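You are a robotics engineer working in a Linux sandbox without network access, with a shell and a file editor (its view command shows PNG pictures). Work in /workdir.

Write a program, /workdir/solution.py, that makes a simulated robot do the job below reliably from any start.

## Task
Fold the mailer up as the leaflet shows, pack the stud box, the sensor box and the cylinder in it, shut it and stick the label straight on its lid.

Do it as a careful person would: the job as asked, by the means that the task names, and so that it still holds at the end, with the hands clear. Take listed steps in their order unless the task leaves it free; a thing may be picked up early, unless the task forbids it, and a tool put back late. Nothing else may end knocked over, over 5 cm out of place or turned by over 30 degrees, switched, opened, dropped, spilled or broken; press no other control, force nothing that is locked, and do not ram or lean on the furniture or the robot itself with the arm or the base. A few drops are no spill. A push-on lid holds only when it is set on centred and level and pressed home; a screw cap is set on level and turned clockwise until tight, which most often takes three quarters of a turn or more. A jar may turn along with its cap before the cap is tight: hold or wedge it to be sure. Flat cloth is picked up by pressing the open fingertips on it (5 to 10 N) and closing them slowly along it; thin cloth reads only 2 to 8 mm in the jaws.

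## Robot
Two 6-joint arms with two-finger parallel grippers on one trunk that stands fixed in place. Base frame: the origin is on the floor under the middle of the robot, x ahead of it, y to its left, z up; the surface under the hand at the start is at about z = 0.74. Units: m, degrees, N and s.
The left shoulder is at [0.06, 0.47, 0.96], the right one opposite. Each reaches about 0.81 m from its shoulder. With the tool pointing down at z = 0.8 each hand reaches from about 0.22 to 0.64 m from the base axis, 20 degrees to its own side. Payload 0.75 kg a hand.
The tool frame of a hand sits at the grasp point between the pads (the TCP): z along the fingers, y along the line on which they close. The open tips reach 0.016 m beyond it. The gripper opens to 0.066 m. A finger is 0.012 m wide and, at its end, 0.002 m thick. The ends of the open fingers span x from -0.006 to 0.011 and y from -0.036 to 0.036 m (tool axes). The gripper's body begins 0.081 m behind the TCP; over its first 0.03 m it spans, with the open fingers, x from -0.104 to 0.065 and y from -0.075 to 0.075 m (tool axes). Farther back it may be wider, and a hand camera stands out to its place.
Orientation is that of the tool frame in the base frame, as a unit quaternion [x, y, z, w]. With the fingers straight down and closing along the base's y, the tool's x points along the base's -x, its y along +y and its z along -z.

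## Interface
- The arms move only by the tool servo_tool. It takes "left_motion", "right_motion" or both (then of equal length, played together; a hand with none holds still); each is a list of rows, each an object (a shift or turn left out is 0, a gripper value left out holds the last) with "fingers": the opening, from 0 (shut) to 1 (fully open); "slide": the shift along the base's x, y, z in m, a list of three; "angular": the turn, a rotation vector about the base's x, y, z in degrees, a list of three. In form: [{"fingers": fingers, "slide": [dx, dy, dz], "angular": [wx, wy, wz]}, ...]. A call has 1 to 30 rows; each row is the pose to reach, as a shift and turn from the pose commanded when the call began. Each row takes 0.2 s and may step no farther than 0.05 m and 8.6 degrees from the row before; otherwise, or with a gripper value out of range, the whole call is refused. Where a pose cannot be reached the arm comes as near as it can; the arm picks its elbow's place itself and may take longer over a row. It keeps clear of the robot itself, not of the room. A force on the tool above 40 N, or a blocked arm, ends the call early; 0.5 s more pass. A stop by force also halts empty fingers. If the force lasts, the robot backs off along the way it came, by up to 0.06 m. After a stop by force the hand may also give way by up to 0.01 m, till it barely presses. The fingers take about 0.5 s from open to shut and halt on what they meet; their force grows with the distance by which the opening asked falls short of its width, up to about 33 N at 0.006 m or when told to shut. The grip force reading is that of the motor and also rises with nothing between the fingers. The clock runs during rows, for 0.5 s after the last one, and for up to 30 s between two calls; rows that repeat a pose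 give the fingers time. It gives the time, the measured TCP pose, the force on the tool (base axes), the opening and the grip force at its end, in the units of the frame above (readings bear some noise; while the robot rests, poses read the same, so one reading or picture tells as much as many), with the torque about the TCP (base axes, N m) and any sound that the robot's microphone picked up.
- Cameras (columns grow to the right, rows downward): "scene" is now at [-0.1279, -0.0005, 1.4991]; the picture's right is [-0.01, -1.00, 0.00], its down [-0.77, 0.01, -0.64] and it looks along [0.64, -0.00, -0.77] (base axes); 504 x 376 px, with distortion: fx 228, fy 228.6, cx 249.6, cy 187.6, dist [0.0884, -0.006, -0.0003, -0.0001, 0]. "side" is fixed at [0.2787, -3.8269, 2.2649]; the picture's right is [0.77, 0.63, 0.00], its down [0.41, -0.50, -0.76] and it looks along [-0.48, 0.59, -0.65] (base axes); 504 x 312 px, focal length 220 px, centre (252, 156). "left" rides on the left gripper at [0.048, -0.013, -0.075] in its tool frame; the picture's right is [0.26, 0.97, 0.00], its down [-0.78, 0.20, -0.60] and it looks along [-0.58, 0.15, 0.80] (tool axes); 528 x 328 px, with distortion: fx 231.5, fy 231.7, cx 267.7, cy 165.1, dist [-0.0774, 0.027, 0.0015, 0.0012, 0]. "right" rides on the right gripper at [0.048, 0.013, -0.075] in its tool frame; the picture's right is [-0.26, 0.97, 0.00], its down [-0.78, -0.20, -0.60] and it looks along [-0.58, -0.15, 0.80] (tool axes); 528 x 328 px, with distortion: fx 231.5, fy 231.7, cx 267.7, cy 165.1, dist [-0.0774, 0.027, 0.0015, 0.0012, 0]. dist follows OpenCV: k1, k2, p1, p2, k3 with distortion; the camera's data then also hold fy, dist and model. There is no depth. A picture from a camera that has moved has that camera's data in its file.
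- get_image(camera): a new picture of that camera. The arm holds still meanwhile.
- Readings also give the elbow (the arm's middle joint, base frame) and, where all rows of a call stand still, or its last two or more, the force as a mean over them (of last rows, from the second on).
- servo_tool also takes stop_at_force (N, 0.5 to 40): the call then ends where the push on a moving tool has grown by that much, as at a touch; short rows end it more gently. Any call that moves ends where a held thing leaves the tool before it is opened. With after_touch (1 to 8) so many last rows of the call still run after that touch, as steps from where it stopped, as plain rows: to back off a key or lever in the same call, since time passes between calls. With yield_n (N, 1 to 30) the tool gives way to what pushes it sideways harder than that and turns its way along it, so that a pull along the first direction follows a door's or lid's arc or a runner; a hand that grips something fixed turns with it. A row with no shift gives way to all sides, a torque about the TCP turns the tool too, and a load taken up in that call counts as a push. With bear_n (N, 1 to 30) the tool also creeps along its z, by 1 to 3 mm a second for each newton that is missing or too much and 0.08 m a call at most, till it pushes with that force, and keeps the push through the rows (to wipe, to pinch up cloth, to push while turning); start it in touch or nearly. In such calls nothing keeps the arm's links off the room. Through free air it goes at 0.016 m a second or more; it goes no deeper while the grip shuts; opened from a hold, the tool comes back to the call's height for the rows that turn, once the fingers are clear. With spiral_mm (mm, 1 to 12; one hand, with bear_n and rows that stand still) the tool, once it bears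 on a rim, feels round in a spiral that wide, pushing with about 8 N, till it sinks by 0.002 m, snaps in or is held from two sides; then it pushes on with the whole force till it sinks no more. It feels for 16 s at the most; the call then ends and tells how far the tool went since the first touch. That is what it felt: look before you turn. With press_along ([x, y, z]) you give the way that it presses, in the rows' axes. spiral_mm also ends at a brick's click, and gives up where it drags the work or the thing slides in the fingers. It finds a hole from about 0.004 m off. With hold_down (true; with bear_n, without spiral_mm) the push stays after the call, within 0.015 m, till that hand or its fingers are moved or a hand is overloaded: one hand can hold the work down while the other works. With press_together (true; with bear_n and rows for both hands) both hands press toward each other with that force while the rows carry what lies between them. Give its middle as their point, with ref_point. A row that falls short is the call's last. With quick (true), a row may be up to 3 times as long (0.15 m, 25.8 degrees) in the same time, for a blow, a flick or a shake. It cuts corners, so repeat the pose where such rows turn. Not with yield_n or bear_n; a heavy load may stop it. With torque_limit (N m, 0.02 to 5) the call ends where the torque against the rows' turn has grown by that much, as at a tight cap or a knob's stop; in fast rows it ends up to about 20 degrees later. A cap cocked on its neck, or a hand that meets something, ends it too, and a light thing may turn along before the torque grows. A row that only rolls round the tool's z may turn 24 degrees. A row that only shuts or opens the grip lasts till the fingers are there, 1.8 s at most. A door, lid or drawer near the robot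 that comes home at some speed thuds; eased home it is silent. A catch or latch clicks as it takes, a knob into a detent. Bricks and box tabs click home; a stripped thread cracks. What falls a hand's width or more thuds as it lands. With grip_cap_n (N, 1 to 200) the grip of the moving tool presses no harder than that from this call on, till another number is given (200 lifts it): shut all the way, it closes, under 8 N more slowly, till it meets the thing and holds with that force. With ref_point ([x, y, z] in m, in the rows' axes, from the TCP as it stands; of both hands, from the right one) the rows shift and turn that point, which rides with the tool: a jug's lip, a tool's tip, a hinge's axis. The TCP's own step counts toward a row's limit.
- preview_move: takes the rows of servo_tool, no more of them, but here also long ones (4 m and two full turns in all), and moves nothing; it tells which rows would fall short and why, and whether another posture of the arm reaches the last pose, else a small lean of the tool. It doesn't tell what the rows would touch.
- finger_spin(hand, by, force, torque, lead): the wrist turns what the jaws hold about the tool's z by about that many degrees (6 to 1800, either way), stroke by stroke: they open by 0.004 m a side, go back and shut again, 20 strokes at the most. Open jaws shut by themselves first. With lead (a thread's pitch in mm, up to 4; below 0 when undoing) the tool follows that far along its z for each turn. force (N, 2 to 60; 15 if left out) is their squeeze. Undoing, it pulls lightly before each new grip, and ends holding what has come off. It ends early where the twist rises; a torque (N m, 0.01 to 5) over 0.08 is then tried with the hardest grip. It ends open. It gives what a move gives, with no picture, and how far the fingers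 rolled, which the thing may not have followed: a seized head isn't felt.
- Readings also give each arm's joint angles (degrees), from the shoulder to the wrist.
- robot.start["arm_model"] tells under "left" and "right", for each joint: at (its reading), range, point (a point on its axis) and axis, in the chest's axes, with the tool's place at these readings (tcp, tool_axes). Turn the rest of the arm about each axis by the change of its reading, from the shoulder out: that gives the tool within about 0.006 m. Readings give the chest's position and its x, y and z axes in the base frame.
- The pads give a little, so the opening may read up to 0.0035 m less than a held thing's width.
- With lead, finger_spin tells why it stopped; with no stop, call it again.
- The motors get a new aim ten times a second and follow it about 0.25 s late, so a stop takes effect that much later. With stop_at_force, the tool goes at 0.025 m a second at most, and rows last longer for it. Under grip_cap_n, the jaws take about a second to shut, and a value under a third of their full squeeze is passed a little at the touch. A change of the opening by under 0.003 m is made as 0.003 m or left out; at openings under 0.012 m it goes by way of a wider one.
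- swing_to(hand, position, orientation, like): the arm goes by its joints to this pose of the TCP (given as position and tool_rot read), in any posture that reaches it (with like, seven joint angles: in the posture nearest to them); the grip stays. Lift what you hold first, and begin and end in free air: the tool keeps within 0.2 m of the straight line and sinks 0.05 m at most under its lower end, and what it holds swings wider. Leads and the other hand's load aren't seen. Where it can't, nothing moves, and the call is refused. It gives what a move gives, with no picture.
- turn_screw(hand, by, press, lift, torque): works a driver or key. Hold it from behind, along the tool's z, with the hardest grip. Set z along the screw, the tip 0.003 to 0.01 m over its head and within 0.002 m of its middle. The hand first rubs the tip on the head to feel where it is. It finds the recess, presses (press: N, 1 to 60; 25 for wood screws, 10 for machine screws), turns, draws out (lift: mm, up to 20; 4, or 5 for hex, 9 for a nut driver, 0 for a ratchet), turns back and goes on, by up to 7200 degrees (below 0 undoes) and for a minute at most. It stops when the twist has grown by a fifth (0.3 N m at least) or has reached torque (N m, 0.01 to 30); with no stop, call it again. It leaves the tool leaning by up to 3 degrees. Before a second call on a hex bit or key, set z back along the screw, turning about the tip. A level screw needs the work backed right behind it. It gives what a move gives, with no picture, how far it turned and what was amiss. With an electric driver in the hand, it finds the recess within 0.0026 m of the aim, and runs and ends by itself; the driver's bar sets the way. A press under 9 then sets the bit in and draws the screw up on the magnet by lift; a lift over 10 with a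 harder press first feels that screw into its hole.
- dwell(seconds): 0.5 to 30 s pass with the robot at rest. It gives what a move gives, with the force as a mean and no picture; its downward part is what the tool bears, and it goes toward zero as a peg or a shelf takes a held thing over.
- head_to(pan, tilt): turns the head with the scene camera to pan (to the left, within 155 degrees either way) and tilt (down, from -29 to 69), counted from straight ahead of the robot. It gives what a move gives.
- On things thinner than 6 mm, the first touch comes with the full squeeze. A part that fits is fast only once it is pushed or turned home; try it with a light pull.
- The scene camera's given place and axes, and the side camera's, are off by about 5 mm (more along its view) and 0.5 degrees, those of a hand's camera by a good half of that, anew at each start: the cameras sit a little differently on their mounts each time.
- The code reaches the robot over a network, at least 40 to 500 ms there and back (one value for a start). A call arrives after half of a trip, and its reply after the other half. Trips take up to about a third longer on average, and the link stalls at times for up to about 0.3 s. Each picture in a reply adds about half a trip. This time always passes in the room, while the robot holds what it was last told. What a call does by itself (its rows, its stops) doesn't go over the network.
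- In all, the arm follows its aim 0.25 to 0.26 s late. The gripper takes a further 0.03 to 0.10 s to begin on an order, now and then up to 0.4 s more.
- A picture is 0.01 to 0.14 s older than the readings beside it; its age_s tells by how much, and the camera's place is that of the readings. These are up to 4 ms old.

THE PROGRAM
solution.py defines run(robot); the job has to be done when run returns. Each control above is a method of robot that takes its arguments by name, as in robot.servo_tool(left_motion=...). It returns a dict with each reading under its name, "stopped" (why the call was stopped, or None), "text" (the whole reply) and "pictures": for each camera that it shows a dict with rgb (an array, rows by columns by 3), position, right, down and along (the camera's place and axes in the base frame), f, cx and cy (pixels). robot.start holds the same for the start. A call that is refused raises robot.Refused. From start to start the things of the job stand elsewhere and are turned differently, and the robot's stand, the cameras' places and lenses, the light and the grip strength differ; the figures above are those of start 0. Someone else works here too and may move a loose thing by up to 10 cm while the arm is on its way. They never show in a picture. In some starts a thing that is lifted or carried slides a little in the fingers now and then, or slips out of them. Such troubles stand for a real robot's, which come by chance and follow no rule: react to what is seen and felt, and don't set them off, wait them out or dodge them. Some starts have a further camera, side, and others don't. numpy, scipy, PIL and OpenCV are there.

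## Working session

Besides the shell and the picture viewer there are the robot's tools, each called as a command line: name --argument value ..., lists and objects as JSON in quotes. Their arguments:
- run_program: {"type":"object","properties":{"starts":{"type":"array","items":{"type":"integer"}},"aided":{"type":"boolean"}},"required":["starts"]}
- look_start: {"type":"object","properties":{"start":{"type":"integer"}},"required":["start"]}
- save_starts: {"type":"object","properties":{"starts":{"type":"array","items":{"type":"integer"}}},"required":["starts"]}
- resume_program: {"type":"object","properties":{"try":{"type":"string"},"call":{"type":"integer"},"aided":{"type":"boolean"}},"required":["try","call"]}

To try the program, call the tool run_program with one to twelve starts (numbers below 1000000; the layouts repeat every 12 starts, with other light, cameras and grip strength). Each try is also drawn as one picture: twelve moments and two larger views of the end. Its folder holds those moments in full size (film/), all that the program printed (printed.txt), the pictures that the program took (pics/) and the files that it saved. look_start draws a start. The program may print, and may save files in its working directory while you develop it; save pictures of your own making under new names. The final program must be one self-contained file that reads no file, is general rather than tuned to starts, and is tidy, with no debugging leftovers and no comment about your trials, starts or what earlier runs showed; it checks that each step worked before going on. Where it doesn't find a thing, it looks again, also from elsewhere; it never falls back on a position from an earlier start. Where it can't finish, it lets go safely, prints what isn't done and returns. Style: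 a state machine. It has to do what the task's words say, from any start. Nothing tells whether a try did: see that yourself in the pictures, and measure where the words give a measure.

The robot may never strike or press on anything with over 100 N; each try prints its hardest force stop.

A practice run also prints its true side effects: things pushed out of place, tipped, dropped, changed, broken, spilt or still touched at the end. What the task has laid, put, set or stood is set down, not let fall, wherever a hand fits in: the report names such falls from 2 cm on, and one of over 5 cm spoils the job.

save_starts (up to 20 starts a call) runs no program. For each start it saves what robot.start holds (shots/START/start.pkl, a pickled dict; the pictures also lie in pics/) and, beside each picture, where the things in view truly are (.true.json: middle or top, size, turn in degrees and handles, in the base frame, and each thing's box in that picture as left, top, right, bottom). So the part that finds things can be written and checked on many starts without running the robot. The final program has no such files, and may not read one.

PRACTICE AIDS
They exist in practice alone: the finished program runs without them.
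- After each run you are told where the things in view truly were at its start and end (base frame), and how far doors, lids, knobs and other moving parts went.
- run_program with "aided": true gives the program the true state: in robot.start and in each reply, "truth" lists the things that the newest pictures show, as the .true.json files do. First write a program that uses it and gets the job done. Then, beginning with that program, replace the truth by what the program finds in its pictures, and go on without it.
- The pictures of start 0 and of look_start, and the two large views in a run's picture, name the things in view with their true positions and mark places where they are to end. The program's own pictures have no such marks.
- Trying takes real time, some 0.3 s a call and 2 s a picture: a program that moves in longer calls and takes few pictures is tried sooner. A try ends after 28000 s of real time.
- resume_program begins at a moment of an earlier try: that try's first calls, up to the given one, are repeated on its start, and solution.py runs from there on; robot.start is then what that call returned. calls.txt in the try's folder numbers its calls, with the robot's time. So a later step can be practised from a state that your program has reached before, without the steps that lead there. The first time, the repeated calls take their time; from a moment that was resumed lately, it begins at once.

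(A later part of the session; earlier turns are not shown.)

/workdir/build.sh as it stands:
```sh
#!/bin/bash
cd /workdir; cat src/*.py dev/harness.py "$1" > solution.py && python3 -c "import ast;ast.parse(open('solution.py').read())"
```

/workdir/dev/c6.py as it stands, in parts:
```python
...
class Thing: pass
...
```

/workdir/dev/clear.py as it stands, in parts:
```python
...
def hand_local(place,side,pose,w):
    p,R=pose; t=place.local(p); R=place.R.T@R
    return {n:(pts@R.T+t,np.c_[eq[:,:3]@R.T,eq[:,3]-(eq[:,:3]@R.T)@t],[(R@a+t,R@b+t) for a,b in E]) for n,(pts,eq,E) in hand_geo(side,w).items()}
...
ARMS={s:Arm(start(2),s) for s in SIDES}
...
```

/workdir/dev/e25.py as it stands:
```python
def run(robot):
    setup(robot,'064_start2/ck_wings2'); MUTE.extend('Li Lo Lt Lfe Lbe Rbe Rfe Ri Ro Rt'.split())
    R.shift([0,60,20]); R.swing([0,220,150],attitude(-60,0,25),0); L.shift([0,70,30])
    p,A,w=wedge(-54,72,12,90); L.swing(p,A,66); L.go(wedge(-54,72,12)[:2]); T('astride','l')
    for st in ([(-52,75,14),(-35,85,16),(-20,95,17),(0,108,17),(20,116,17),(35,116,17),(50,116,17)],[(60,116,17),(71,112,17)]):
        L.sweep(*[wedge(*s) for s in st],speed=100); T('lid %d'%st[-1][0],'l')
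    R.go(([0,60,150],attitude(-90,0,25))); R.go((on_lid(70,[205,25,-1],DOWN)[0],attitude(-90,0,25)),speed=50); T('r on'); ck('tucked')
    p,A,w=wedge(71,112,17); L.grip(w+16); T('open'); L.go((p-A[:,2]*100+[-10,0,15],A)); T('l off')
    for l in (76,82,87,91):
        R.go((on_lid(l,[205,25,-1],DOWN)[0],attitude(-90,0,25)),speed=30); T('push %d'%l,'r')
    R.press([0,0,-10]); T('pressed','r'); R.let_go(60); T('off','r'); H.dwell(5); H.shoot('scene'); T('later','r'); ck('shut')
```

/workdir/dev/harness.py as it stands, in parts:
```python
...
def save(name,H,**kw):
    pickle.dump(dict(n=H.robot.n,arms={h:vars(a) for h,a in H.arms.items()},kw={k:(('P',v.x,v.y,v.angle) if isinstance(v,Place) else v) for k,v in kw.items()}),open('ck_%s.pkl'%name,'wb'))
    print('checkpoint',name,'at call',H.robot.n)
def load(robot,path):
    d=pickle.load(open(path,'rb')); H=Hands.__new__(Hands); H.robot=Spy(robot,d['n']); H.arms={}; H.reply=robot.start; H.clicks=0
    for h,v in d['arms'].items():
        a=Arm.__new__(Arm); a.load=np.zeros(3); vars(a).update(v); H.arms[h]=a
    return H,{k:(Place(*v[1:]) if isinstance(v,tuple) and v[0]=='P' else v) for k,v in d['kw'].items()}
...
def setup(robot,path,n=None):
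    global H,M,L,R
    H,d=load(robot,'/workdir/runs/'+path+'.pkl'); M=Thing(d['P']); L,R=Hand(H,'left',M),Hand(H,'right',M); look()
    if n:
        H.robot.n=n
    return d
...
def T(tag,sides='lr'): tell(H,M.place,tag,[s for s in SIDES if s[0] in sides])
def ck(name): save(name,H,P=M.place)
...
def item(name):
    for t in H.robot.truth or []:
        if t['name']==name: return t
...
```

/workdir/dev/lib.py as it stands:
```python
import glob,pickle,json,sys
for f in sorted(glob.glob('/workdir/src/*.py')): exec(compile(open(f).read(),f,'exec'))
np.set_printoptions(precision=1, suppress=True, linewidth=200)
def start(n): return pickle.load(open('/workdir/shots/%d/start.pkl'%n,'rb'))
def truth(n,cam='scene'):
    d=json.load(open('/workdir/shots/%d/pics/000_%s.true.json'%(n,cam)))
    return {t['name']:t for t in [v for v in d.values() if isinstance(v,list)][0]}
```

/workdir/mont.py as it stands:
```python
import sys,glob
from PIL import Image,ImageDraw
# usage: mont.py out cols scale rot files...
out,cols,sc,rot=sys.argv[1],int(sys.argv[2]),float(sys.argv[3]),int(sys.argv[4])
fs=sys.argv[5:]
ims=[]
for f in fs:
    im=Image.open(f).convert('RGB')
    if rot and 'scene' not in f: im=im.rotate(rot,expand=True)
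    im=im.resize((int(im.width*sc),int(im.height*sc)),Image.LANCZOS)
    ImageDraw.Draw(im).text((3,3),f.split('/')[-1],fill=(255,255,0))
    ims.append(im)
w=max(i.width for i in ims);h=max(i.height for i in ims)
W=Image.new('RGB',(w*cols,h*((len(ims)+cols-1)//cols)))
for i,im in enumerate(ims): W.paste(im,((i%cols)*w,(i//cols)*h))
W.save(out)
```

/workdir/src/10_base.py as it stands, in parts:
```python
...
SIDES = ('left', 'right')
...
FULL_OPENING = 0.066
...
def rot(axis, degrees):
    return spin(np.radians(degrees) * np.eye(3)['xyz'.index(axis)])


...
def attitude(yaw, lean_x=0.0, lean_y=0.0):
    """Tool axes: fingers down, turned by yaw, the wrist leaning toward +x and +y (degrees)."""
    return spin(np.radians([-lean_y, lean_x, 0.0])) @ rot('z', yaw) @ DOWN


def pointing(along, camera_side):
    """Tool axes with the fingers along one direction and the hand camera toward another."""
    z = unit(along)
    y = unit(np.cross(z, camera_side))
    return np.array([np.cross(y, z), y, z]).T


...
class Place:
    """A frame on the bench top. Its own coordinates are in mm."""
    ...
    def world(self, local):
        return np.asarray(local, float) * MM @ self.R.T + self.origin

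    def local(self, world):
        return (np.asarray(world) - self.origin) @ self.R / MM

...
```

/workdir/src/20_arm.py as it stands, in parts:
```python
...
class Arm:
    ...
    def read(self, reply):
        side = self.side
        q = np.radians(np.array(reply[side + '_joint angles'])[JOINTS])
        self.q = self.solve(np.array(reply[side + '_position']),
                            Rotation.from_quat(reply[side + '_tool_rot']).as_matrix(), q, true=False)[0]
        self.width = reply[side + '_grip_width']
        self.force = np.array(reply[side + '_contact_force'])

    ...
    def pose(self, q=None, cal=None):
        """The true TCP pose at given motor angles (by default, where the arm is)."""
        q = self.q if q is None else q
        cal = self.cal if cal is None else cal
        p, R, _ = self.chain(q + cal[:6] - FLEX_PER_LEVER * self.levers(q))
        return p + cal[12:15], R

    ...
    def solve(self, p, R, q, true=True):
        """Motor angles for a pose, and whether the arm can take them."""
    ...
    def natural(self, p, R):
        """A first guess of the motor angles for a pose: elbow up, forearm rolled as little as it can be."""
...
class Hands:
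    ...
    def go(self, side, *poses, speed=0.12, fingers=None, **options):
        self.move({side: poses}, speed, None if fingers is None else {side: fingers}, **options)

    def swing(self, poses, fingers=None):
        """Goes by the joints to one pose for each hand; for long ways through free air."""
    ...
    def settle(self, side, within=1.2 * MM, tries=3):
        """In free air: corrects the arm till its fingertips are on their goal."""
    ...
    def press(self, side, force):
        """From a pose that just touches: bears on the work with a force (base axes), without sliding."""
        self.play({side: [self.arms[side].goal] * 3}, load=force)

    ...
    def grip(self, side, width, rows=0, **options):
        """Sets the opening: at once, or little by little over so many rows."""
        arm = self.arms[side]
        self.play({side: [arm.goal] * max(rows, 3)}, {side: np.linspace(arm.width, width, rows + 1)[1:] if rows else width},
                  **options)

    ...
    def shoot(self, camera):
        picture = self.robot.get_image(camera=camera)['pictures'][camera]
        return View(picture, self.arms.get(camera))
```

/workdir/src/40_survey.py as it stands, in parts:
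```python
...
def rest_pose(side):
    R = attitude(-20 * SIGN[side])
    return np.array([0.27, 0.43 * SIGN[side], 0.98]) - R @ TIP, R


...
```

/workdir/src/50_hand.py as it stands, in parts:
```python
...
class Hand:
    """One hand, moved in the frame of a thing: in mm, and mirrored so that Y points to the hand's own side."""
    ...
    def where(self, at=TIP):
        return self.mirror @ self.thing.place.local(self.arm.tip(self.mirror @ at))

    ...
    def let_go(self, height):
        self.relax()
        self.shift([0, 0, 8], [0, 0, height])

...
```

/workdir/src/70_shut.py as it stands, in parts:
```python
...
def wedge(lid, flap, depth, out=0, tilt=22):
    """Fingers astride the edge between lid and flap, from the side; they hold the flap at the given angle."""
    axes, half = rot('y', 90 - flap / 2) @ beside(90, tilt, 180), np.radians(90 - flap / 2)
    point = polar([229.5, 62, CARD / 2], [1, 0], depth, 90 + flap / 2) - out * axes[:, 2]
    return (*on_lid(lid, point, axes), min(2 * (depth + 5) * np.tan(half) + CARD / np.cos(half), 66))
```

resume_program --try "064_start2" --call 351 --aided true

```text
start 2: the program ran to its end; ended at 810 s after 21 calls; force stops 0; side effects: none; picture: runs/066_start2/film.png
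truly, at the start (base frame, m): mailer middle [0.291, 0.009, 0.741], turned -95.0 degrees; stud box middle [0.233, 0.347, 0.749], turned -79.0 degrees; mailer inside top [0.295, 0.008, 0.743], turned -95.0 degrees; sensor box middle [0.373, 0.317, 0.748], turned -90.0 degrees; cylinder middle [0.52, 0.319, 0.748], turned 50.0 degrees; label middle [0.449, -0.286, 0.815], turned -99.0 degrees; mailer back wall middle [0.379, 0.0, 0.741], turned to -0.0 degrees (shut 90.0, open 0.0); mailer right outer wall middle [0.279, -0.121, 0.741], turned to -0.0 degrees (shut 90.0, open 0.0); mailer front wall middle [0.204, 0.017, 0.741], turned to 0.0 degrees (shut 90.0, open 0.0); mailer right back ear middle [0.366, -0.119, 0.741], turned to 0.0 degrees (shut 90.0, open 0.0); mailer right wall top middle [0.276, -0.155, 0.741], turned to 0.0 degrees (shut 90.0, open 0.0); mailer right inner wall middle [0.272, -0.189, 0.741], turned to 0.0 degrees (shut 90.0, open 0.0); mailer left outer wall middle [0.303, 0.138, 0.741], turned to -0.0 degrees (shut 90.0, open 0.0); mailer lid middle [0.465, -0.008, 0.741], turned to -0.0 degrees (shut 90.0, open 0.0); mailer left back ear middle [0.389, 0.12, 0.741], turned to 0.0 degrees (shut 90.0, open 0.0); mailer left front ear middle [0.216, 0.136, 0.741], turned to -0.0 degrees (shut 90.0, open 0.0)
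truly, at the end (base frame, m): cylinder middle [0.368, 0.016, 0.751], turned 0.0 degrees; label middle [0.449, -0.286, 0.815], turned -99.0 degrees; mailer lid middle [0.362, 0.07, 0.802], turned to 91.2 degrees (shut 90.0, open 0.0); mailer right wall top middle [0.364, -0.025, 0.805], turned to 85.8 degrees (shut 90.0, open 0.0); mailer front wall middle [0.305, 0.068, 0.773], turned to 89.2 degrees (shut 90.0, open 0.0); mailer tuck flap middle [0.308, 0.068, 0.772], turned to 88.4 degrees (shut 90.0, open 0.0); mailer left wall top middle [0.36, 0.165, 0.805], turned to 83.7 degrees (shut 90.0, open 0.0); mailer right inner wall middle [0.364, -0.022, 0.774], turned to 93.6 degrees (shut 90.0, open 0.0); mailer right outer wall middle [0.365, -0.029, 0.773], turned to 89.6 degrees (shut 90.0, open 0.0); mailer back wall middle [0.418, 0.071, 0.773], turned to 91.2 degrees (shut 90.0, open 0.0); mailer left outer wall middle [0.36, 0.168, 0.773], turned to 89.6 degrees (shut 90.0, open 0.0); mailer left inner wall middle [0.36, 0.161, 0.774], turned to 95.6 degrees (shut 90.0, open 0.0); mailer left lid wing middle [0.361, 0.156, 0.779], turned to 93.0 degrees (shut 90.0, open 0.0); label feeder middle [0.493, -0.294, 0.777], turned -99.0 degrees
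truly, parts that move: mailer back wall turns from 90 (shut) to 0 (open) degrees: -0 at the start, -0 to 91.2 on the way, 91.2 at the end; mailer right outer wall turns from 90 (shut) to 0 (open) degrees: -0 at the start, -0 to 89.6 on the way, 89.6 at the end; mailer front wall turns from 90 (shut) to 0 (open) degrees: 0 at the start, 0 to 90.1 on the way, 89.2 at the end; mailer right back ear turns from 90 (shut) to 0 (open) degrees: 0 at the start, 0 to 0 on the way, 0 at the end; mailer right wall top turns from 90 (shut) to 0 (open) degrees: 0 at the start, 0 to 85.9 on the way, 85.8 at the end; mailer right inner wall turns from 90 (shut) to 0 (open) degrees: 0 at the start, 0 to 93.6 on the way, 93.6 at the end; mailer left outer wall turns from 90 (shut) to 0 (open) degrees: -0 at the start, -0 to 89.6 on the way, 89.6 at the end; mailer lid turns from 90 (shut) to 0 (open) degrees: -0 at the start, -53.8 to 91.2 on the way, 91.2 at the end
357 astride m(0,0,1,a0,t0) B=89 Lw=93 Rw=94 lid=-54 tuck flap=71 | l(132,61,130)e(-2,-1,-3)f(6,-2,-4)w66
358 lid 50 m(1,-0,1,a-1,t0) B=91 F=90 Lw=93 Rw=94 lid=47 tuck flap=114 | l(-23,61,120)e(-1,-2,1)f(0,-1,4)w32
359 lid 71 m(2,-0,1,a-1,t0) B=91 F=90 Lw=93 Rw=94 lid=68 tuck flap=112 | l(-39,61,88)e(-1,-1,1)f(2,-3,3)w32
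361 r on m(2,1,1,a-2,t0) F=90 Lw=93 Rw=94 lid=70 tuck flap=109 | l(-40,62,86)e(-2,-0,-0)f(1,-0,1)w32 r(-19,-26,96)e(4,-1,0)f(-2,-8,2)w0
checkpoint tucked at call 361
362 open m(2,1,1,a-2,t0) F=90 Lw=93 Rw=94 lid=70 tuck flap=104 | l(-40,62,85)e(-3,0,-2)f(-0,-1,2)w50 r(-19,-26,96)e(4,-1,0)f(-4,-6,1)w0
363 l off m(2,1,1,a-2,t0) B=91 F=90 Lw=93 Rw=94 lid=70 tuck flap=104 | l(-70,154,131)e(-0,-1,-0)f(2,-2,-4)w50 r(-19,-25,96)e(4,0,0)f(-2,-4,2)w0
364 push 76 m(2,1,1,a-2,t0) B=91 F=90 Lw=93 Rw=94 lid=75 tuck flap=101 | r(-22,-25,89)e(4,0,1)f(2,2,3)w0
365 push 82 m(2,1,1,a-2,t0) B=91 F=90 Lw=93 Rw=94 lid=82 tuck flap=97 | r(-25,-25,80)e(3,-0,1)f(2,1,3)w0
366 push 87 m(2,1,1,a-2,t0) B=91 F=89 Lw=93 Rw=94 lid=86 tuck flap=93 | r(-25,-25,74)e(3,-0,2)f(2,1,5)w0
367 push 91 m(2,1,1,a-2,t0) B=91 F=89 Lw=93 Rw=94 lid=90 tuck flap=89 | r(-26,-25,68)e(3,-0,2)f(1,1,3)w0
368 pressed m(2,1,1,a-2,t0) B=91 F=89 Lw=93 Rw=94 lid=91 tuck flap=88 | r(-26,-25,66)e(3,-0,1)f(3,3,12)w0
370 off m(2,1,1,a-2,t0) B=91 F=89 Rw=94 lid=91 tuck flap=88 | r(-25,-27,125)e(1,-2,-2)f(-0,-1,-3)w0
372 later  B=91 F=89 Lw=93 Rw=94 lid=91 tuck flap=88 | r(-24,-26,128)e(2,-1,2)f(0,1,-2)w0
checkpoint shut at call 372
```

```bash
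cd /workdir
cat > dev/e26.py <<'EOF'
def run(robot):
    setup(robot,'066_start2/ck_shut'); 
    H.swing({s:rest_pose(s) for s in SIDES},{s:FULL_OPENING for s in SIDES}); H.shoot('scene')
    for t in H.robot.truth:
        if 'label' in t['name'] or 'leaf' in t['name']: print(t)
    F=Hand(H,'right',Thing(Place(.449,-.286,-9)))
    for p,A in (([-30,0,130],attitude(0,-5,0)),([-70,0,80],attitude(0,-60,0)),([-50,0,75],attitude(90,-75,0)),([60,-90,170],attitude(0,-35,0))):
        try: F.swing(p,A,66); H.shoot('right')
        except Trouble as e: print(e)
    for t in H.robot.truth:
        if 'label' in t['name'] or 'leaf' in t['name']: print(t)
EOF
./build.sh dev/e26.py; python3 - <<'EOF'
from PIL import Image
import pickle,numpy as np
W=Image.new('RGB',(4*330,3*300))
for n in range(12):
    im=Image.fromarray(np.uint8(pickle.load(open('/workdir/shots/%d/start.pkl'%n,'rb'))['pictures']['scene']['rgb']))
    W.paste(im.crop((200,20,420,220)).resize((330,300),Image.LANCZOS),(n%4*330,n//4*300))
W.save('/tmp/m.png')
EOF
```

```text
(no output)
```

resume_program --try "066_start2" --call 372 --aided true

```text
start 2: the program ran to its end; ended at 848 s after 12 calls; force stops 0; side effects: none; picture: runs/067_start2/film.png
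truly, at the start (base frame, m): mailer middle [0.291, 0.009, 0.741], turned -95.0 degrees; stud box middle [0.233, 0.347, 0.749], turned -79.0 degrees; mailer inside top [0.295, 0.008, 0.743], turned -95.0 degrees; sensor box middle [0.373, 0.317, 0.748], turned -90.0 degrees; cylinder middle [0.52, 0.319, 0.748], turned 50.0 degrees; label middle [0.449, -0.286, 0.815], turned -99.0 degrees; mailer back wall middle [0.379, 0.0, 0.741], turned to -0.0 degrees (shut 90.0, open 0.0); mailer right outer wall middle [0.279, -0.121, 0.741], turned to -0.0 degrees (shut 90.0, open 0.0); mailer front wall middle [0.204, 0.017, 0.741], turned to 0.0 degrees (shut 90.0, open 0.0); mailer right back ear middle [0.366, -0.119, 0.741], turned to 0.0 degrees (shut 90.0, open 0.0); mailer right wall top middle [0.276, -0.155, 0.741], turned to 0.0 degrees (shut 90.0, open 0.0); mailer right inner wall middle [0.272, -0.189, 0.741], turned to 0.0 degrees (shut 90.0, open 0.0); mailer left outer wall middle [0.303, 0.138, 0.741], turned to -0.0 degrees (shut 90.0, open 0.0); mailer lid middle [0.465, -0.008, 0.741], turned to -0.0 degrees (shut 90.0, open 0.0); mailer left back ear middle [0.389, 0.12, 0.741], turned to 0.0 degrees (shut 90.0, open 0.0); mailer left front ear middle [0.216, 0.136, 0.741], turned to -0.0 degrees (shut 90.0, open 0.0)
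truly, at the end (base frame, m): cylinder middle [0.368, 0.016, 0.751], turned 0.0 degrees; label middle [0.447, -0.294, 0.815], turned -95.0 degrees; label feeder middle [0.492, -0.298, 0.777], turned -95.0 degrees; leaflet middle [0.719, -0.284, 0.873], turned -91.0 degrees; mailer right wall top middle [0.364, -0.025, 0.805], turned to 85.8 degrees (shut 90.0, open 0.0); mailer right outer wall middle [0.365, -0.029, 0.773], turned to 89.6 degrees (shut 90.0, open 0.0); mailer right inner wall middle [0.364, -0.022, 0.774], turned to 93.6 degrees (shut 90.0, open 0.0); mailer back wall middle [0.418, 0.071, 0.773], turned to 91.2 degrees (shut 90.0, open 0.0); mailer lid middle [0.362, 0.07, 0.802], turned to 91.2 degrees (shut 90.0, open 0.0); mailer left wall top middle [0.36, 0.165, 0.805], turned to 83.7 degrees (shut 90.0, open 0.0); mailer left outer wall middle [0.36, 0.168, 0.773], turned to 89.6 degrees (shut 90.0, open 0.0); mailer left inner wall middle [0.36, 0.161, 0.774], turned to 95.6 degrees (shut 90.0, open 0.0); mailer left lid wing middle [0.361, 0.156, 0.779], turned to 93.0 degrees (shut 90.0, open 0.0); mailer tuck flap middle [0.308, 0.068, 0.772], turned to 88.4 degrees (shut 90.0, open 0.0); mailer front wall middle [0.305, 0.068, 0.773], turned to 89.2 degrees (shut 90.0, open 0.0); orange sensor plug middle [0.531, -0.573, 0.765], turned -90.0 degrees
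truly, parts that move: mailer back wall turns from 90 (shut) to 0 (open) degrees: -0 at the start, -0 to 91.2 on the way, 91.2 at the end; mailer right outer wall turns from 90 (shut) to 0 (open) degrees: -0 at the start, -0 to 89.6 on the way, 89.6 at the end; mailer front wall turns from 90 (shut) to 0 (open) degrees: 0 at the start, 0 to 90.1 on the way, 89.2 at the end; mailer right back ear turns from 90 (shut) to 0 (open) degrees: 0 at the start, 0 to 0 on the way, 0 at the end; mailer right wall top turns from 90 (shut) to 0 (open) degrees: 0 at the start, 0 to 85.9 on the way, 85.8 at the end; mailer right inner wall turns from 90 (shut) to 0 (open) degrees: 0 at the start, 0 to 93.6 on the way, 93.6 at the end; mailer left outer wall turns from 90 (shut) to 0 (open) degrees: -0 at the start, -0 to 89.6 on the way, 89.6 at the end; mailer lid turns from 90 (shut) to 0 (open) degrees: -0 at the start, -53.8 to 91.2 on the way, 91.2 at the end
{'name': 'label', 'centre': [0.449, -0.286, 0.815], 'size': [0.1, 0.076, 0.0], 'yaw': -99.0, 'tilt': 0, 'foot_top_z': [0.815, 0.816]}
{'name': 'label feeder', 'centre': [0.493, -0.294, 0.777], 'size': [0.12, 0.118, 0.075], 'yaw': -99.0, 'tilt': 0, 'foot_top_z': [0.74, 0.815]}
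{'name': 'label', 'centre': [0.447, -0.294, 0.815], 'size': [0.1, 0.076, 0.0], 'yaw': -95.0, 'tilt': 0, 'foot_top_z': [0.815, 0.816]}
{'name': 'label feeder', 'centre': [0.492, -0.298, 0.777], 'size': [0.12, 0.118, 0.075], 'yaw': -95.0, 'tilt': 0, 'foot_top_z': [0.74, 0.815]}
{'name': 'leaflet', 'centre': [0.719, -0.284, 0.873], 'size': [0.42, 0.193, 0.265], 'yaw': -91.0, 'tilt': 0, 'foot_top_z': [0.74, 1.005]}
```

View /tmp/m.png

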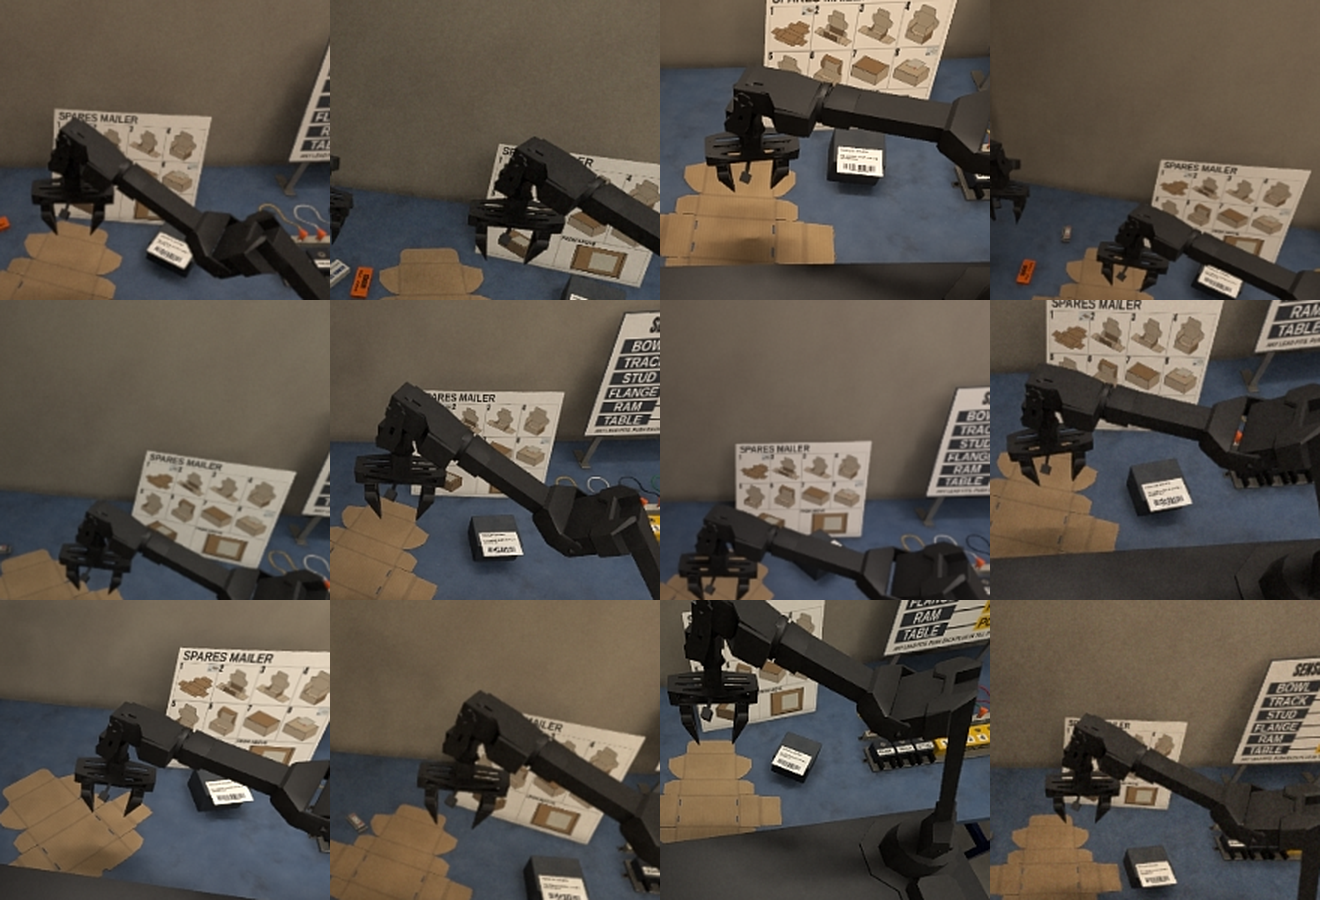

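```bash
cd /workdir && ls runs/067_start2/pics | tail -12 | grep png; python3 mont.py /tmp/m.png 2 1.25 180 $(ls runs/067_start2/pics/*right.png | tail -4)
```

```text
450_scene.png
452_scene.png
454_right.png
456_right.png
459_right.png
462_right.png
```

View /tmp/m.png

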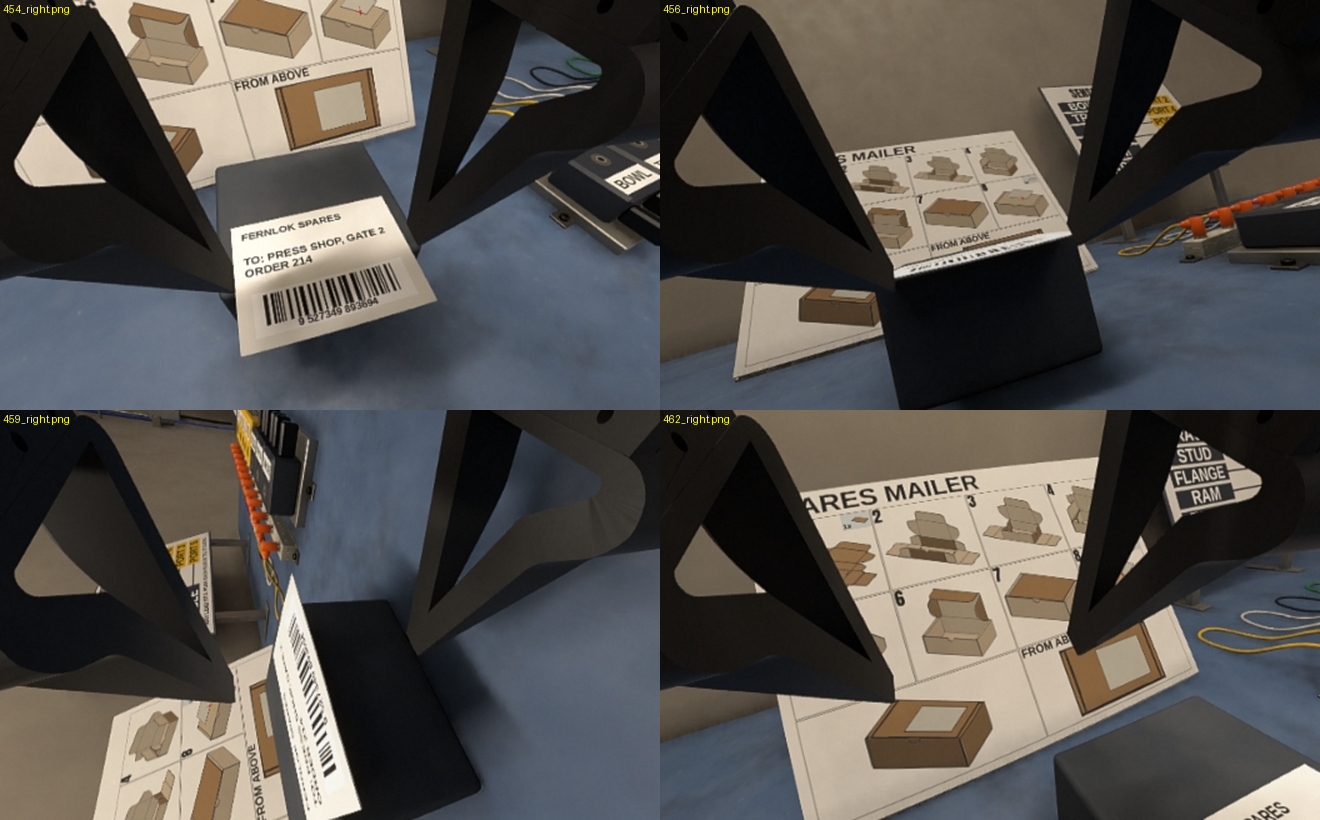

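```bash
cd /workdir && python3 - <<'EOF'
import cv2,json,numpy as np
f='runs/067_start2/pics/454_right'
im=cv2.imread(f+'.png'); d=json.load(open(f+'.json'))
K=np.array([[d['f'],0,d['cx']],[0,d['fy'],d['cy']],[0,0,1]])
im=cv2.undistort(im,K,np.array(d['dist']))[::-1,::-1]
cv2.imwrite('/tmp/m.png',cv2.resize(im[0:135,180:340],None,fx=7,fy=7,interpolation=cv2.INTER_CUBIC))
EOF
cat > dev/c7.py <<'EOF'
exec(open('/workdir/dev/clear.py').read())
def clear(side,pose,w,lab):
    a=ARMS[side]; q,ok=a.solve(*pose,a.natural(*pose))
    if not ok or abs(np.degrees(q[4]))<10: return False
    for n,part in hand_local(lab,side,pose,w).items():
        P=part[0]; W=lab.world(P)
        if np.maximum(W[:,0]-.165,W[:,2]-.925).min()<0 or P[:,2].min()<10: return False
        if np.max([np.abs(P[:,0]-44.7)-59,np.abs(P[:,1])-60,P[:,2]-75],0).min()<2: return False
    return True
for n in range(12):
    t=truth(n); l=t['label']; lab=Place(*l['centre'][:2],l['yaw']+90); out=[]
    for side in SIDES:
        for az in (-90,-60,-30,0,30,60,90):
            ps=[]
            for pitch in (20,30,45):
                z=rot('z',az)@rot('y',pitch)@[1,0,0]; tip=[-26,-np.clip(az,-40,40)*.9,75]
                if any(clear(side,lab.pose(tip,pointing(z,s*np.cross(z,[0,0,1]))),24,lab) for s in(1,-1)): ps.append(str(pitch//10))
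            if ps: out.append('%s%d:%s'%(side[0],az,''.join(ps)))
    print(n,lab,' '.join(out))
EOF
python3 dev/c7.py
```

```text
0 (0.4440, -0.2530, -35.0) r-60:4 r-30:234 r0:234 r30:234 r60:234 r90:234
1 (0.4090, -0.2900, -15.0) r-90:34 r-60:234 r-30:234 r0:34 r30:4 r60:234 r90:234
2 (0.4490, -0.2860, -9.0) r-90:34 r-60:234 r-30:234 r0:234 r30:4 r60:234 r90:234
3 (0.4820, -0.2700, -18.0) r-60:34 r-30:234 r0:234 r30:234 r60:234 r90:234
4 (0.2620, -0.2620, -13.0) 
5 (0.3930, -0.2630, 2.0) l-60:23 r-90:234 r-60:234 r-30:4 r0:4 r60:234 r90:234
6 (0.5290, -0.2990, 37.0) r-90:234 r-60:234 r-30:234 r0:234 r30:234 r60:234 r90:34
7 (0.3290, -0.2810, 8.0) l-90:3 r-90:34 r-60:4 r30:4 r60:234 r90:234
8 (0.4910, -0.3030, 16.0) r-90:234 r-60:234 r-30:234 r0:234 r30:234 r60:234 r90:234
9 (0.3110, -0.3250, 2.0) r-90:234 r-60:4 r60:4 r90:234
10 (0.4120, -0.2660, -36.0) r-90:4 r-60:34 r-30:234 r0:234 r30:4 r60:4 r90:234
11 (0.2820, -0.2760, 8.0) r60:4
```

View /tmp/m.png

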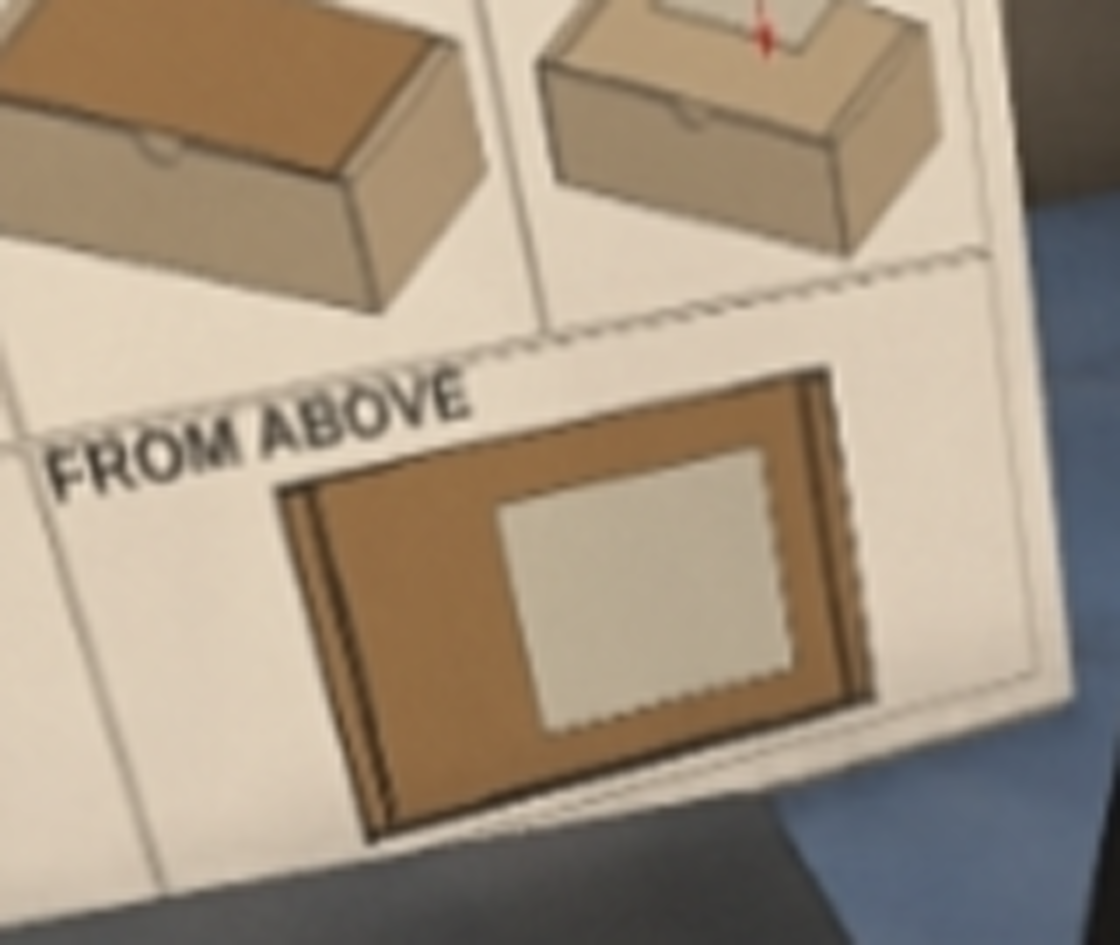

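```bash
cd /workdir && python3 - <<'EOF'
import cv2,numpy as np
Hm=cv2.getPerspectiveTransform(np.float32([[275,488],[828,367],[876,699],[369,843]]),np.float32([[58,99.7],[58,-99.7],[-58,-99.7],[-58,99.7]]))
p=cv2.perspectiveTransform(np.float32([[[497,505],[760,446],[793,667],[546,734]]]),Hm)[0]; print(p.round(1),p.mean(0))
EOF
```

```text
[[ 38.3  29.2]
 [ 37.8 -69.1]
 [-38.5 -68.1]
 [-38.3  29.6]] [ -0.16975689 -19.603155  ]
```

```bash
cd /workdir
cat > dev/e27.py <<'EOF'
def lab(tag):
    t=item('label'); f=item('label feeder')
    print(H.robot.n,tag,t and {k:v for k,v in t.items() if k not in('name','box')},f and (f['centre'],f['yaw']),'w%.1f'%(H['right'].width*1000),H['right'].force)
def run(robot):
    setup(robot,'066_start2/ck_shut'); 
    H.swing({s:rest_pose(s) for s in SIDES},{s:FULL_OPENING for s in SIDES})
    Lb=Thing(Place(.449,-.286,-9)); F=Hand(H,'right',Lb); O=Hand(H,'left',Lb)
    O.swing([-60,200,110],attitude(-90,0,65),66)
    z=rot('z',70)@rot('y',22)@[1,0,0]; A=pointing(z,-np.cross(z,[0,0,1])); m=np.diag([1,-1,1]); A=m@A@m; tip=np.array([-26,34,75.])
    F.swing(tip-70*A[:,2],A,30); F.go((tip-35*A[:,2],A)); F.settle(); F.go((tip,A),speed=50); H.shoot('right'); H.shoot('left'); lab('astride')
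    F.grip(0,rows=5); H.shoot('right'); H.shoot('left'); lab('pinched'); ck('lpinch')
    for d in ([0,0,10],[0,0,30],[0,0,60],[0,0,100]):
        F.go((tip+d,A),speed=30); H.shoot('left'); lab('up %d'%d[2])
    H.shoot('right'); H.shoot('scene'); lab('end'); ck('lheld')
EOF
./build.sh dev/e27.py
```

```text
(no output)
```

resume_program --try "066_start2" --call 372 --aided true

```text
start 2: the program ran to its end; ended at 848 s after 21 calls; force stops 0; side effects: spares label is still touched; picture: runs/068_start2/film.png
truly, at the start (base frame, m): mailer middle [0.291, 0.009, 0.741], turned -95.0 degrees; stud box middle [0.233, 0.347, 0.749], turned -79.0 degrees; mailer inside top [0.295, 0.008, 0.743], turned -95.0 degrees; sensor box middle [0.373, 0.317, 0.748], turned -90.0 degrees; cylinder middle [0.52, 0.319, 0.748], turned 50.0 degrees; label middle [0.449, -0.286, 0.815], turned -99.0 degrees; mailer back wall middle [0.379, 0.0, 0.741], turned to -0.0 degrees (shut 90.0, open 0.0); mailer right outer wall middle [0.279, -0.121, 0.741], turned to -0.0 degrees (shut 90.0, open 0.0); mailer front wall middle [0.204, 0.017, 0.741], turned to 0.0 degrees (shut 90.0, open 0.0); mailer right back ear middle [0.366, -0.119, 0.741], turned to 0.0 degrees (shut 90.0, open 0.0); mailer right wall top middle [0.276, -0.155, 0.741], turned to 0.0 degrees (shut 90.0, open 0.0); mailer right inner wall middle [0.272, -0.189, 0.741], turned to 0.0 degrees (shut 90.0, open 0.0); mailer left outer wall middle [0.303, 0.138, 0.741], turned to -0.0 degrees (shut 90.0, open 0.0); mailer lid middle [0.465, -0.008, 0.741], turned to -0.0 degrees (shut 90.0, open 0.0); mailer left back ear middle [0.389, 0.12, 0.741], turned to 0.0 degrees (shut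 90.0, open 0.0); mailer left front ear middle [0.216, 0.136, 0.741], turned to -0.0 degrees (shut 90.0, open 0.0)
truly, at the end (base frame, m): label middle [0.442, -0.29, 0.897], turned -96.0 degrees; mailer right wall top middle [0.364, -0.025, 0.805], turned to 85.8 degrees (shut 90.0, open 0.0); mailer right outer wall middle [0.365, -0.029, 0.773], turned to 89.6 degrees (shut 90.0, open 0.0); mailer right inner wall middle [0.364, -0.022, 0.774], turned to 93.6 degrees (shut 90.0, open 0.0); mailer lid middle [0.362, 0.07, 0.802], turned to 91.2 degrees (shut 90.0, open 0.0); label feeder middle [0.493, -0.293, 0.777], turned -99.0 degrees; mailer front wall middle [0.305, 0.068, 0.773], turned to 89.2 degrees (shut 90.0, open 0.0); mailer left wall top middle [0.36, 0.165, 0.805], turned to 83.7 degrees (shut 90.0, open 0.0); mailer left inner wall middle [0.36, 0.161, 0.774], turned to 95.6 degrees (shut 90.0, open 0.0); mailer left outer wall middle [0.36, 0.168, 0.773], turned to 89.6 degrees (shut 90.0, open 0.0); leaflet middle [0.719, -0.284, 0.873], turned -91.0 degrees; orange sensor plug middle [0.531, -0.673, 0.765], turned -90.0 degrees
truly, parts that move: mailer back wall turns from 90 (shut) to 0 (open) degrees: -0 at the start, -0 to 91.2 on the way, 91.2 at the end; mailer right outer wall turns from 90 (shut) to 0 (open) degrees: -0 at the start, -0 to 89.6 on the way, 89.6 at the end; mailer front wall turns from 90 (shut) to 0 (open) degrees: 0 at the start, 0 to 89.2 on the way, 89.2 at the end; mailer right back ear turns from 90 (shut) to 0 (open) degrees: 0 at the start, 0 to 0 on the way, 0 at the end; mailer right wall top turns from 90 (shut) to 0 (open) degrees: 0 at the start, 0 to 85.8 on the way, 85.8 at the end; mailer right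 inner wall turns from 90 (shut) to 0 (open) degrees: 0 at the start, 0 to 93.6 on the way, 93.6 at the end; mailer left outer wall turns from 90 (shut) to 0 (open) degrees: -0 at the start, -0 to 89.6 on the way, 89.6 at the end; mailer lid turns from 90 (shut) to 0 (open) degrees: -0 at the start, -0 to 91.2 on the way, 91.2 at the end
380 astride {'centre': [0.449, -0.286, 0.815], 'size': [0.1, 0.076, 0.0], 'yaw': -99.0, 'tilt': 0, 'foot_top_z': [0.815, 0.816]} ([0.493, -0.294, 0.777], -99.0) w30.1 [-3.8  0.4  2.1]
383 pinched {'centre': [0.449, -0.285, 0.822], 'size': [0.1, 0.076, 0.0], 'yaw': -99.0, 'tilt': 0, 'foot_top_z': [0.815, 0.829]} ([0.493, -0.293, 0.777], -99.0) w0.0 [-8.2 -3.1 11.1]
checkpoint lpinch at call 383
385 up 10 {'centre': [0.447, -0.285, 0.826], 'size': [0.1, 0.076, 0.0], 'yaw': -100.0, 'tilt': 9, 'foot_top_z': [0.815, 0.837]} ([0.493, -0.293, 0.777], -99.0) w0.0 [ 2.6  0.6 -4.3]
387 up 30 {'centre': [0.446, -0.287, 0.836], 'size': [0.1, 0.076, 0.0], 'yaw': -99.0, 'tilt': 22, 'foot_top_z': [0.815, 0.857]} ([0.493, -0.293, 0.777], -99.0) w0.0 [ 2.6  0.6 -3.5]
389 up 60 {'centre': [0.442, -0.291, 0.855], 'size': [0.1, 0.076, 0.0], 'yaw': -96.0, 'tilt': 35, 'foot_top_z': [0.824, 0.887]} ([0.493, -0.293, 0.777], -99.0) w0.0 [ 2.5  0.4 -3.6]
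391 up 100 {'centre': [0.442, -0.29, 0.896], 'size': [0.1, 0.076, 0.0], 'yaw': -96.0, 'tilt': 35, 'foot_top_z': [0.864, 0.929]} ([0.493, -0.293, 0.777], -99.0) w0.0 [-0.6 -0.4 -3.1]
393 end {'centre': [0.442, -0.29, 0.897], 'size': [0.1, 0.076, 0.0], 'yaw': -96.0, 'tilt': 35, 'foot_top_z': [0.865, 0.929]} ([0.493, -0.293, 0.777], -99.0) w0.0 [-0.6 -0.4 -3.1]
checkpoint lheld at call 393
```

```bash
cd /workdir && python3 mont.py /tmp/m.png 3 0.85 0 $(ls runs/068_start2/pics/*.png | tail -10 | grep -v scene)
```

```text
(no output)
```

View /tmp/m.png

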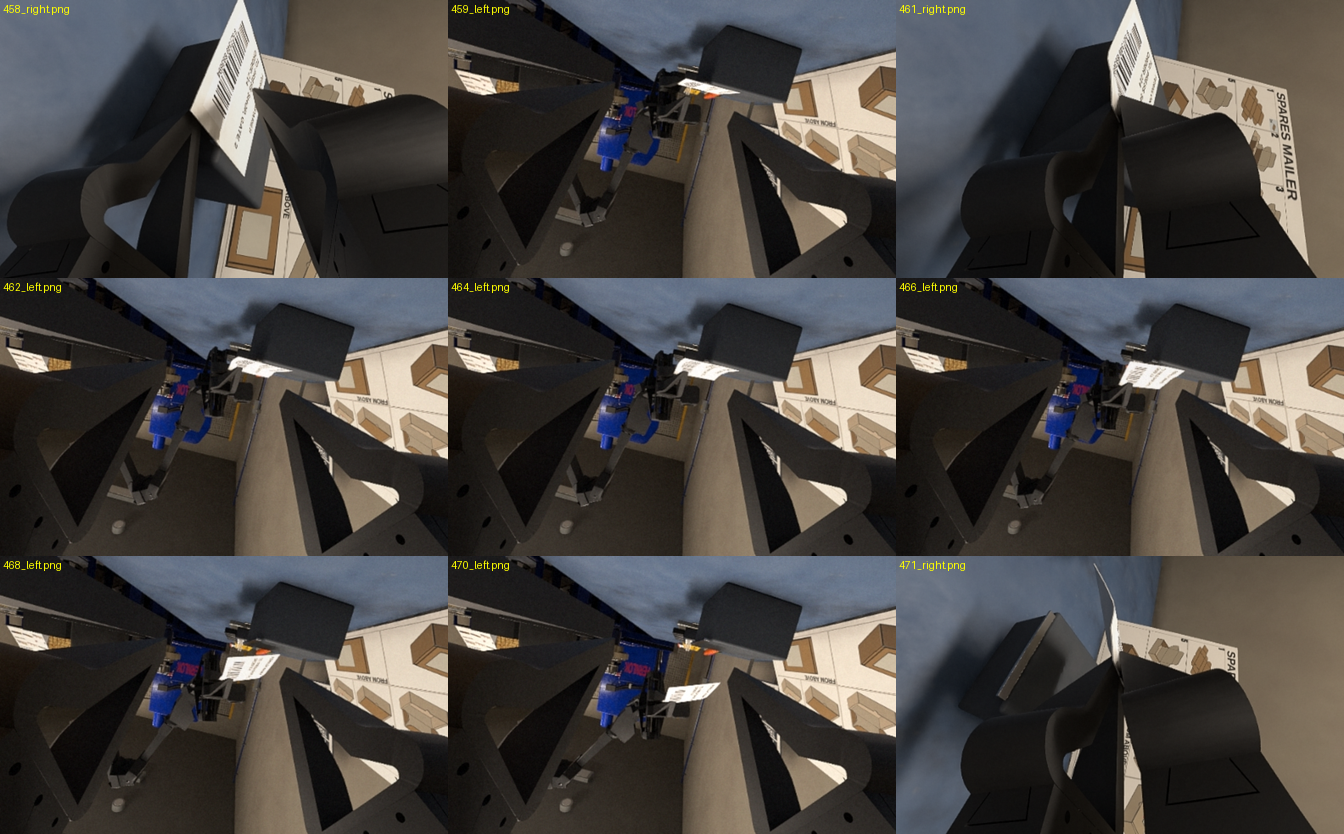

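```bash
cd /workdir && cat > dev/e28.py <<'EOF'
def lab(tag):
    t=item('label')
    print(H.robot.n,tag,t and (M.place.local(t['centre']),t['yaw']+90-M.place.angle,t['tilt'],t['size'],t['foot_top_z']),R.where(),'w%.1f'%(H['right'].width*1000),H['right'].force)
def run(robot):
    setup(robot,'068_start2/ck_lheld'); M.place=Place(.362,.070,1.3); m=np.diag([1,-1,1])
    def A(p): z=rot('z',70)@rot('y',p)@[1,0,0]; return m@pointing(z,-np.cross(z,[0,0,1]))@m
    L.go(([0,0,160],attitude(-90,0,50)),([10,190,100],attitude(-90,0,60)))
    tip=np.array([-26,54,66.]); back=-A(0)[:,2]
    R.go((tip+[0,0,80],A(10))); R.go((tip+[0,0,45]-4*back,A(8))); R.settle(); H.shoot('left'); lab('over')
    for z,b,p in ((32,-4,8),(22,-2,10),(13,0,14),(5,0,24)):
        R.go((tip+[0,0,z]+b*back,A(p)),speed=25); H.shoot('left'); lab('z%d'%z)
    ck('llaid'); AL=attitude(-90,0,20)
    L.go(([0,10,100],AL),([0,0,80],AL),opening=50); L.settle(); L.go(([0,0,68],AL),speed=30); L.press([0,0,-5]); lab('pinned')
    R.grip(6); lab('open'); R.go((tip+[0,0,5]+25*back,A(24)),speed=25); H.shoot('right'); lab('out'); R.go((tip+[0,0,25]+70*back,A(24))); H.shoot('right'); lab('away')
    L.let_go(50); H.shoot('left'); H.shoot('scene'); lab('free'); T('end'); ck('lfree')
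EOF
./build.sh dev/e28.py
```

```text
(no output)
```

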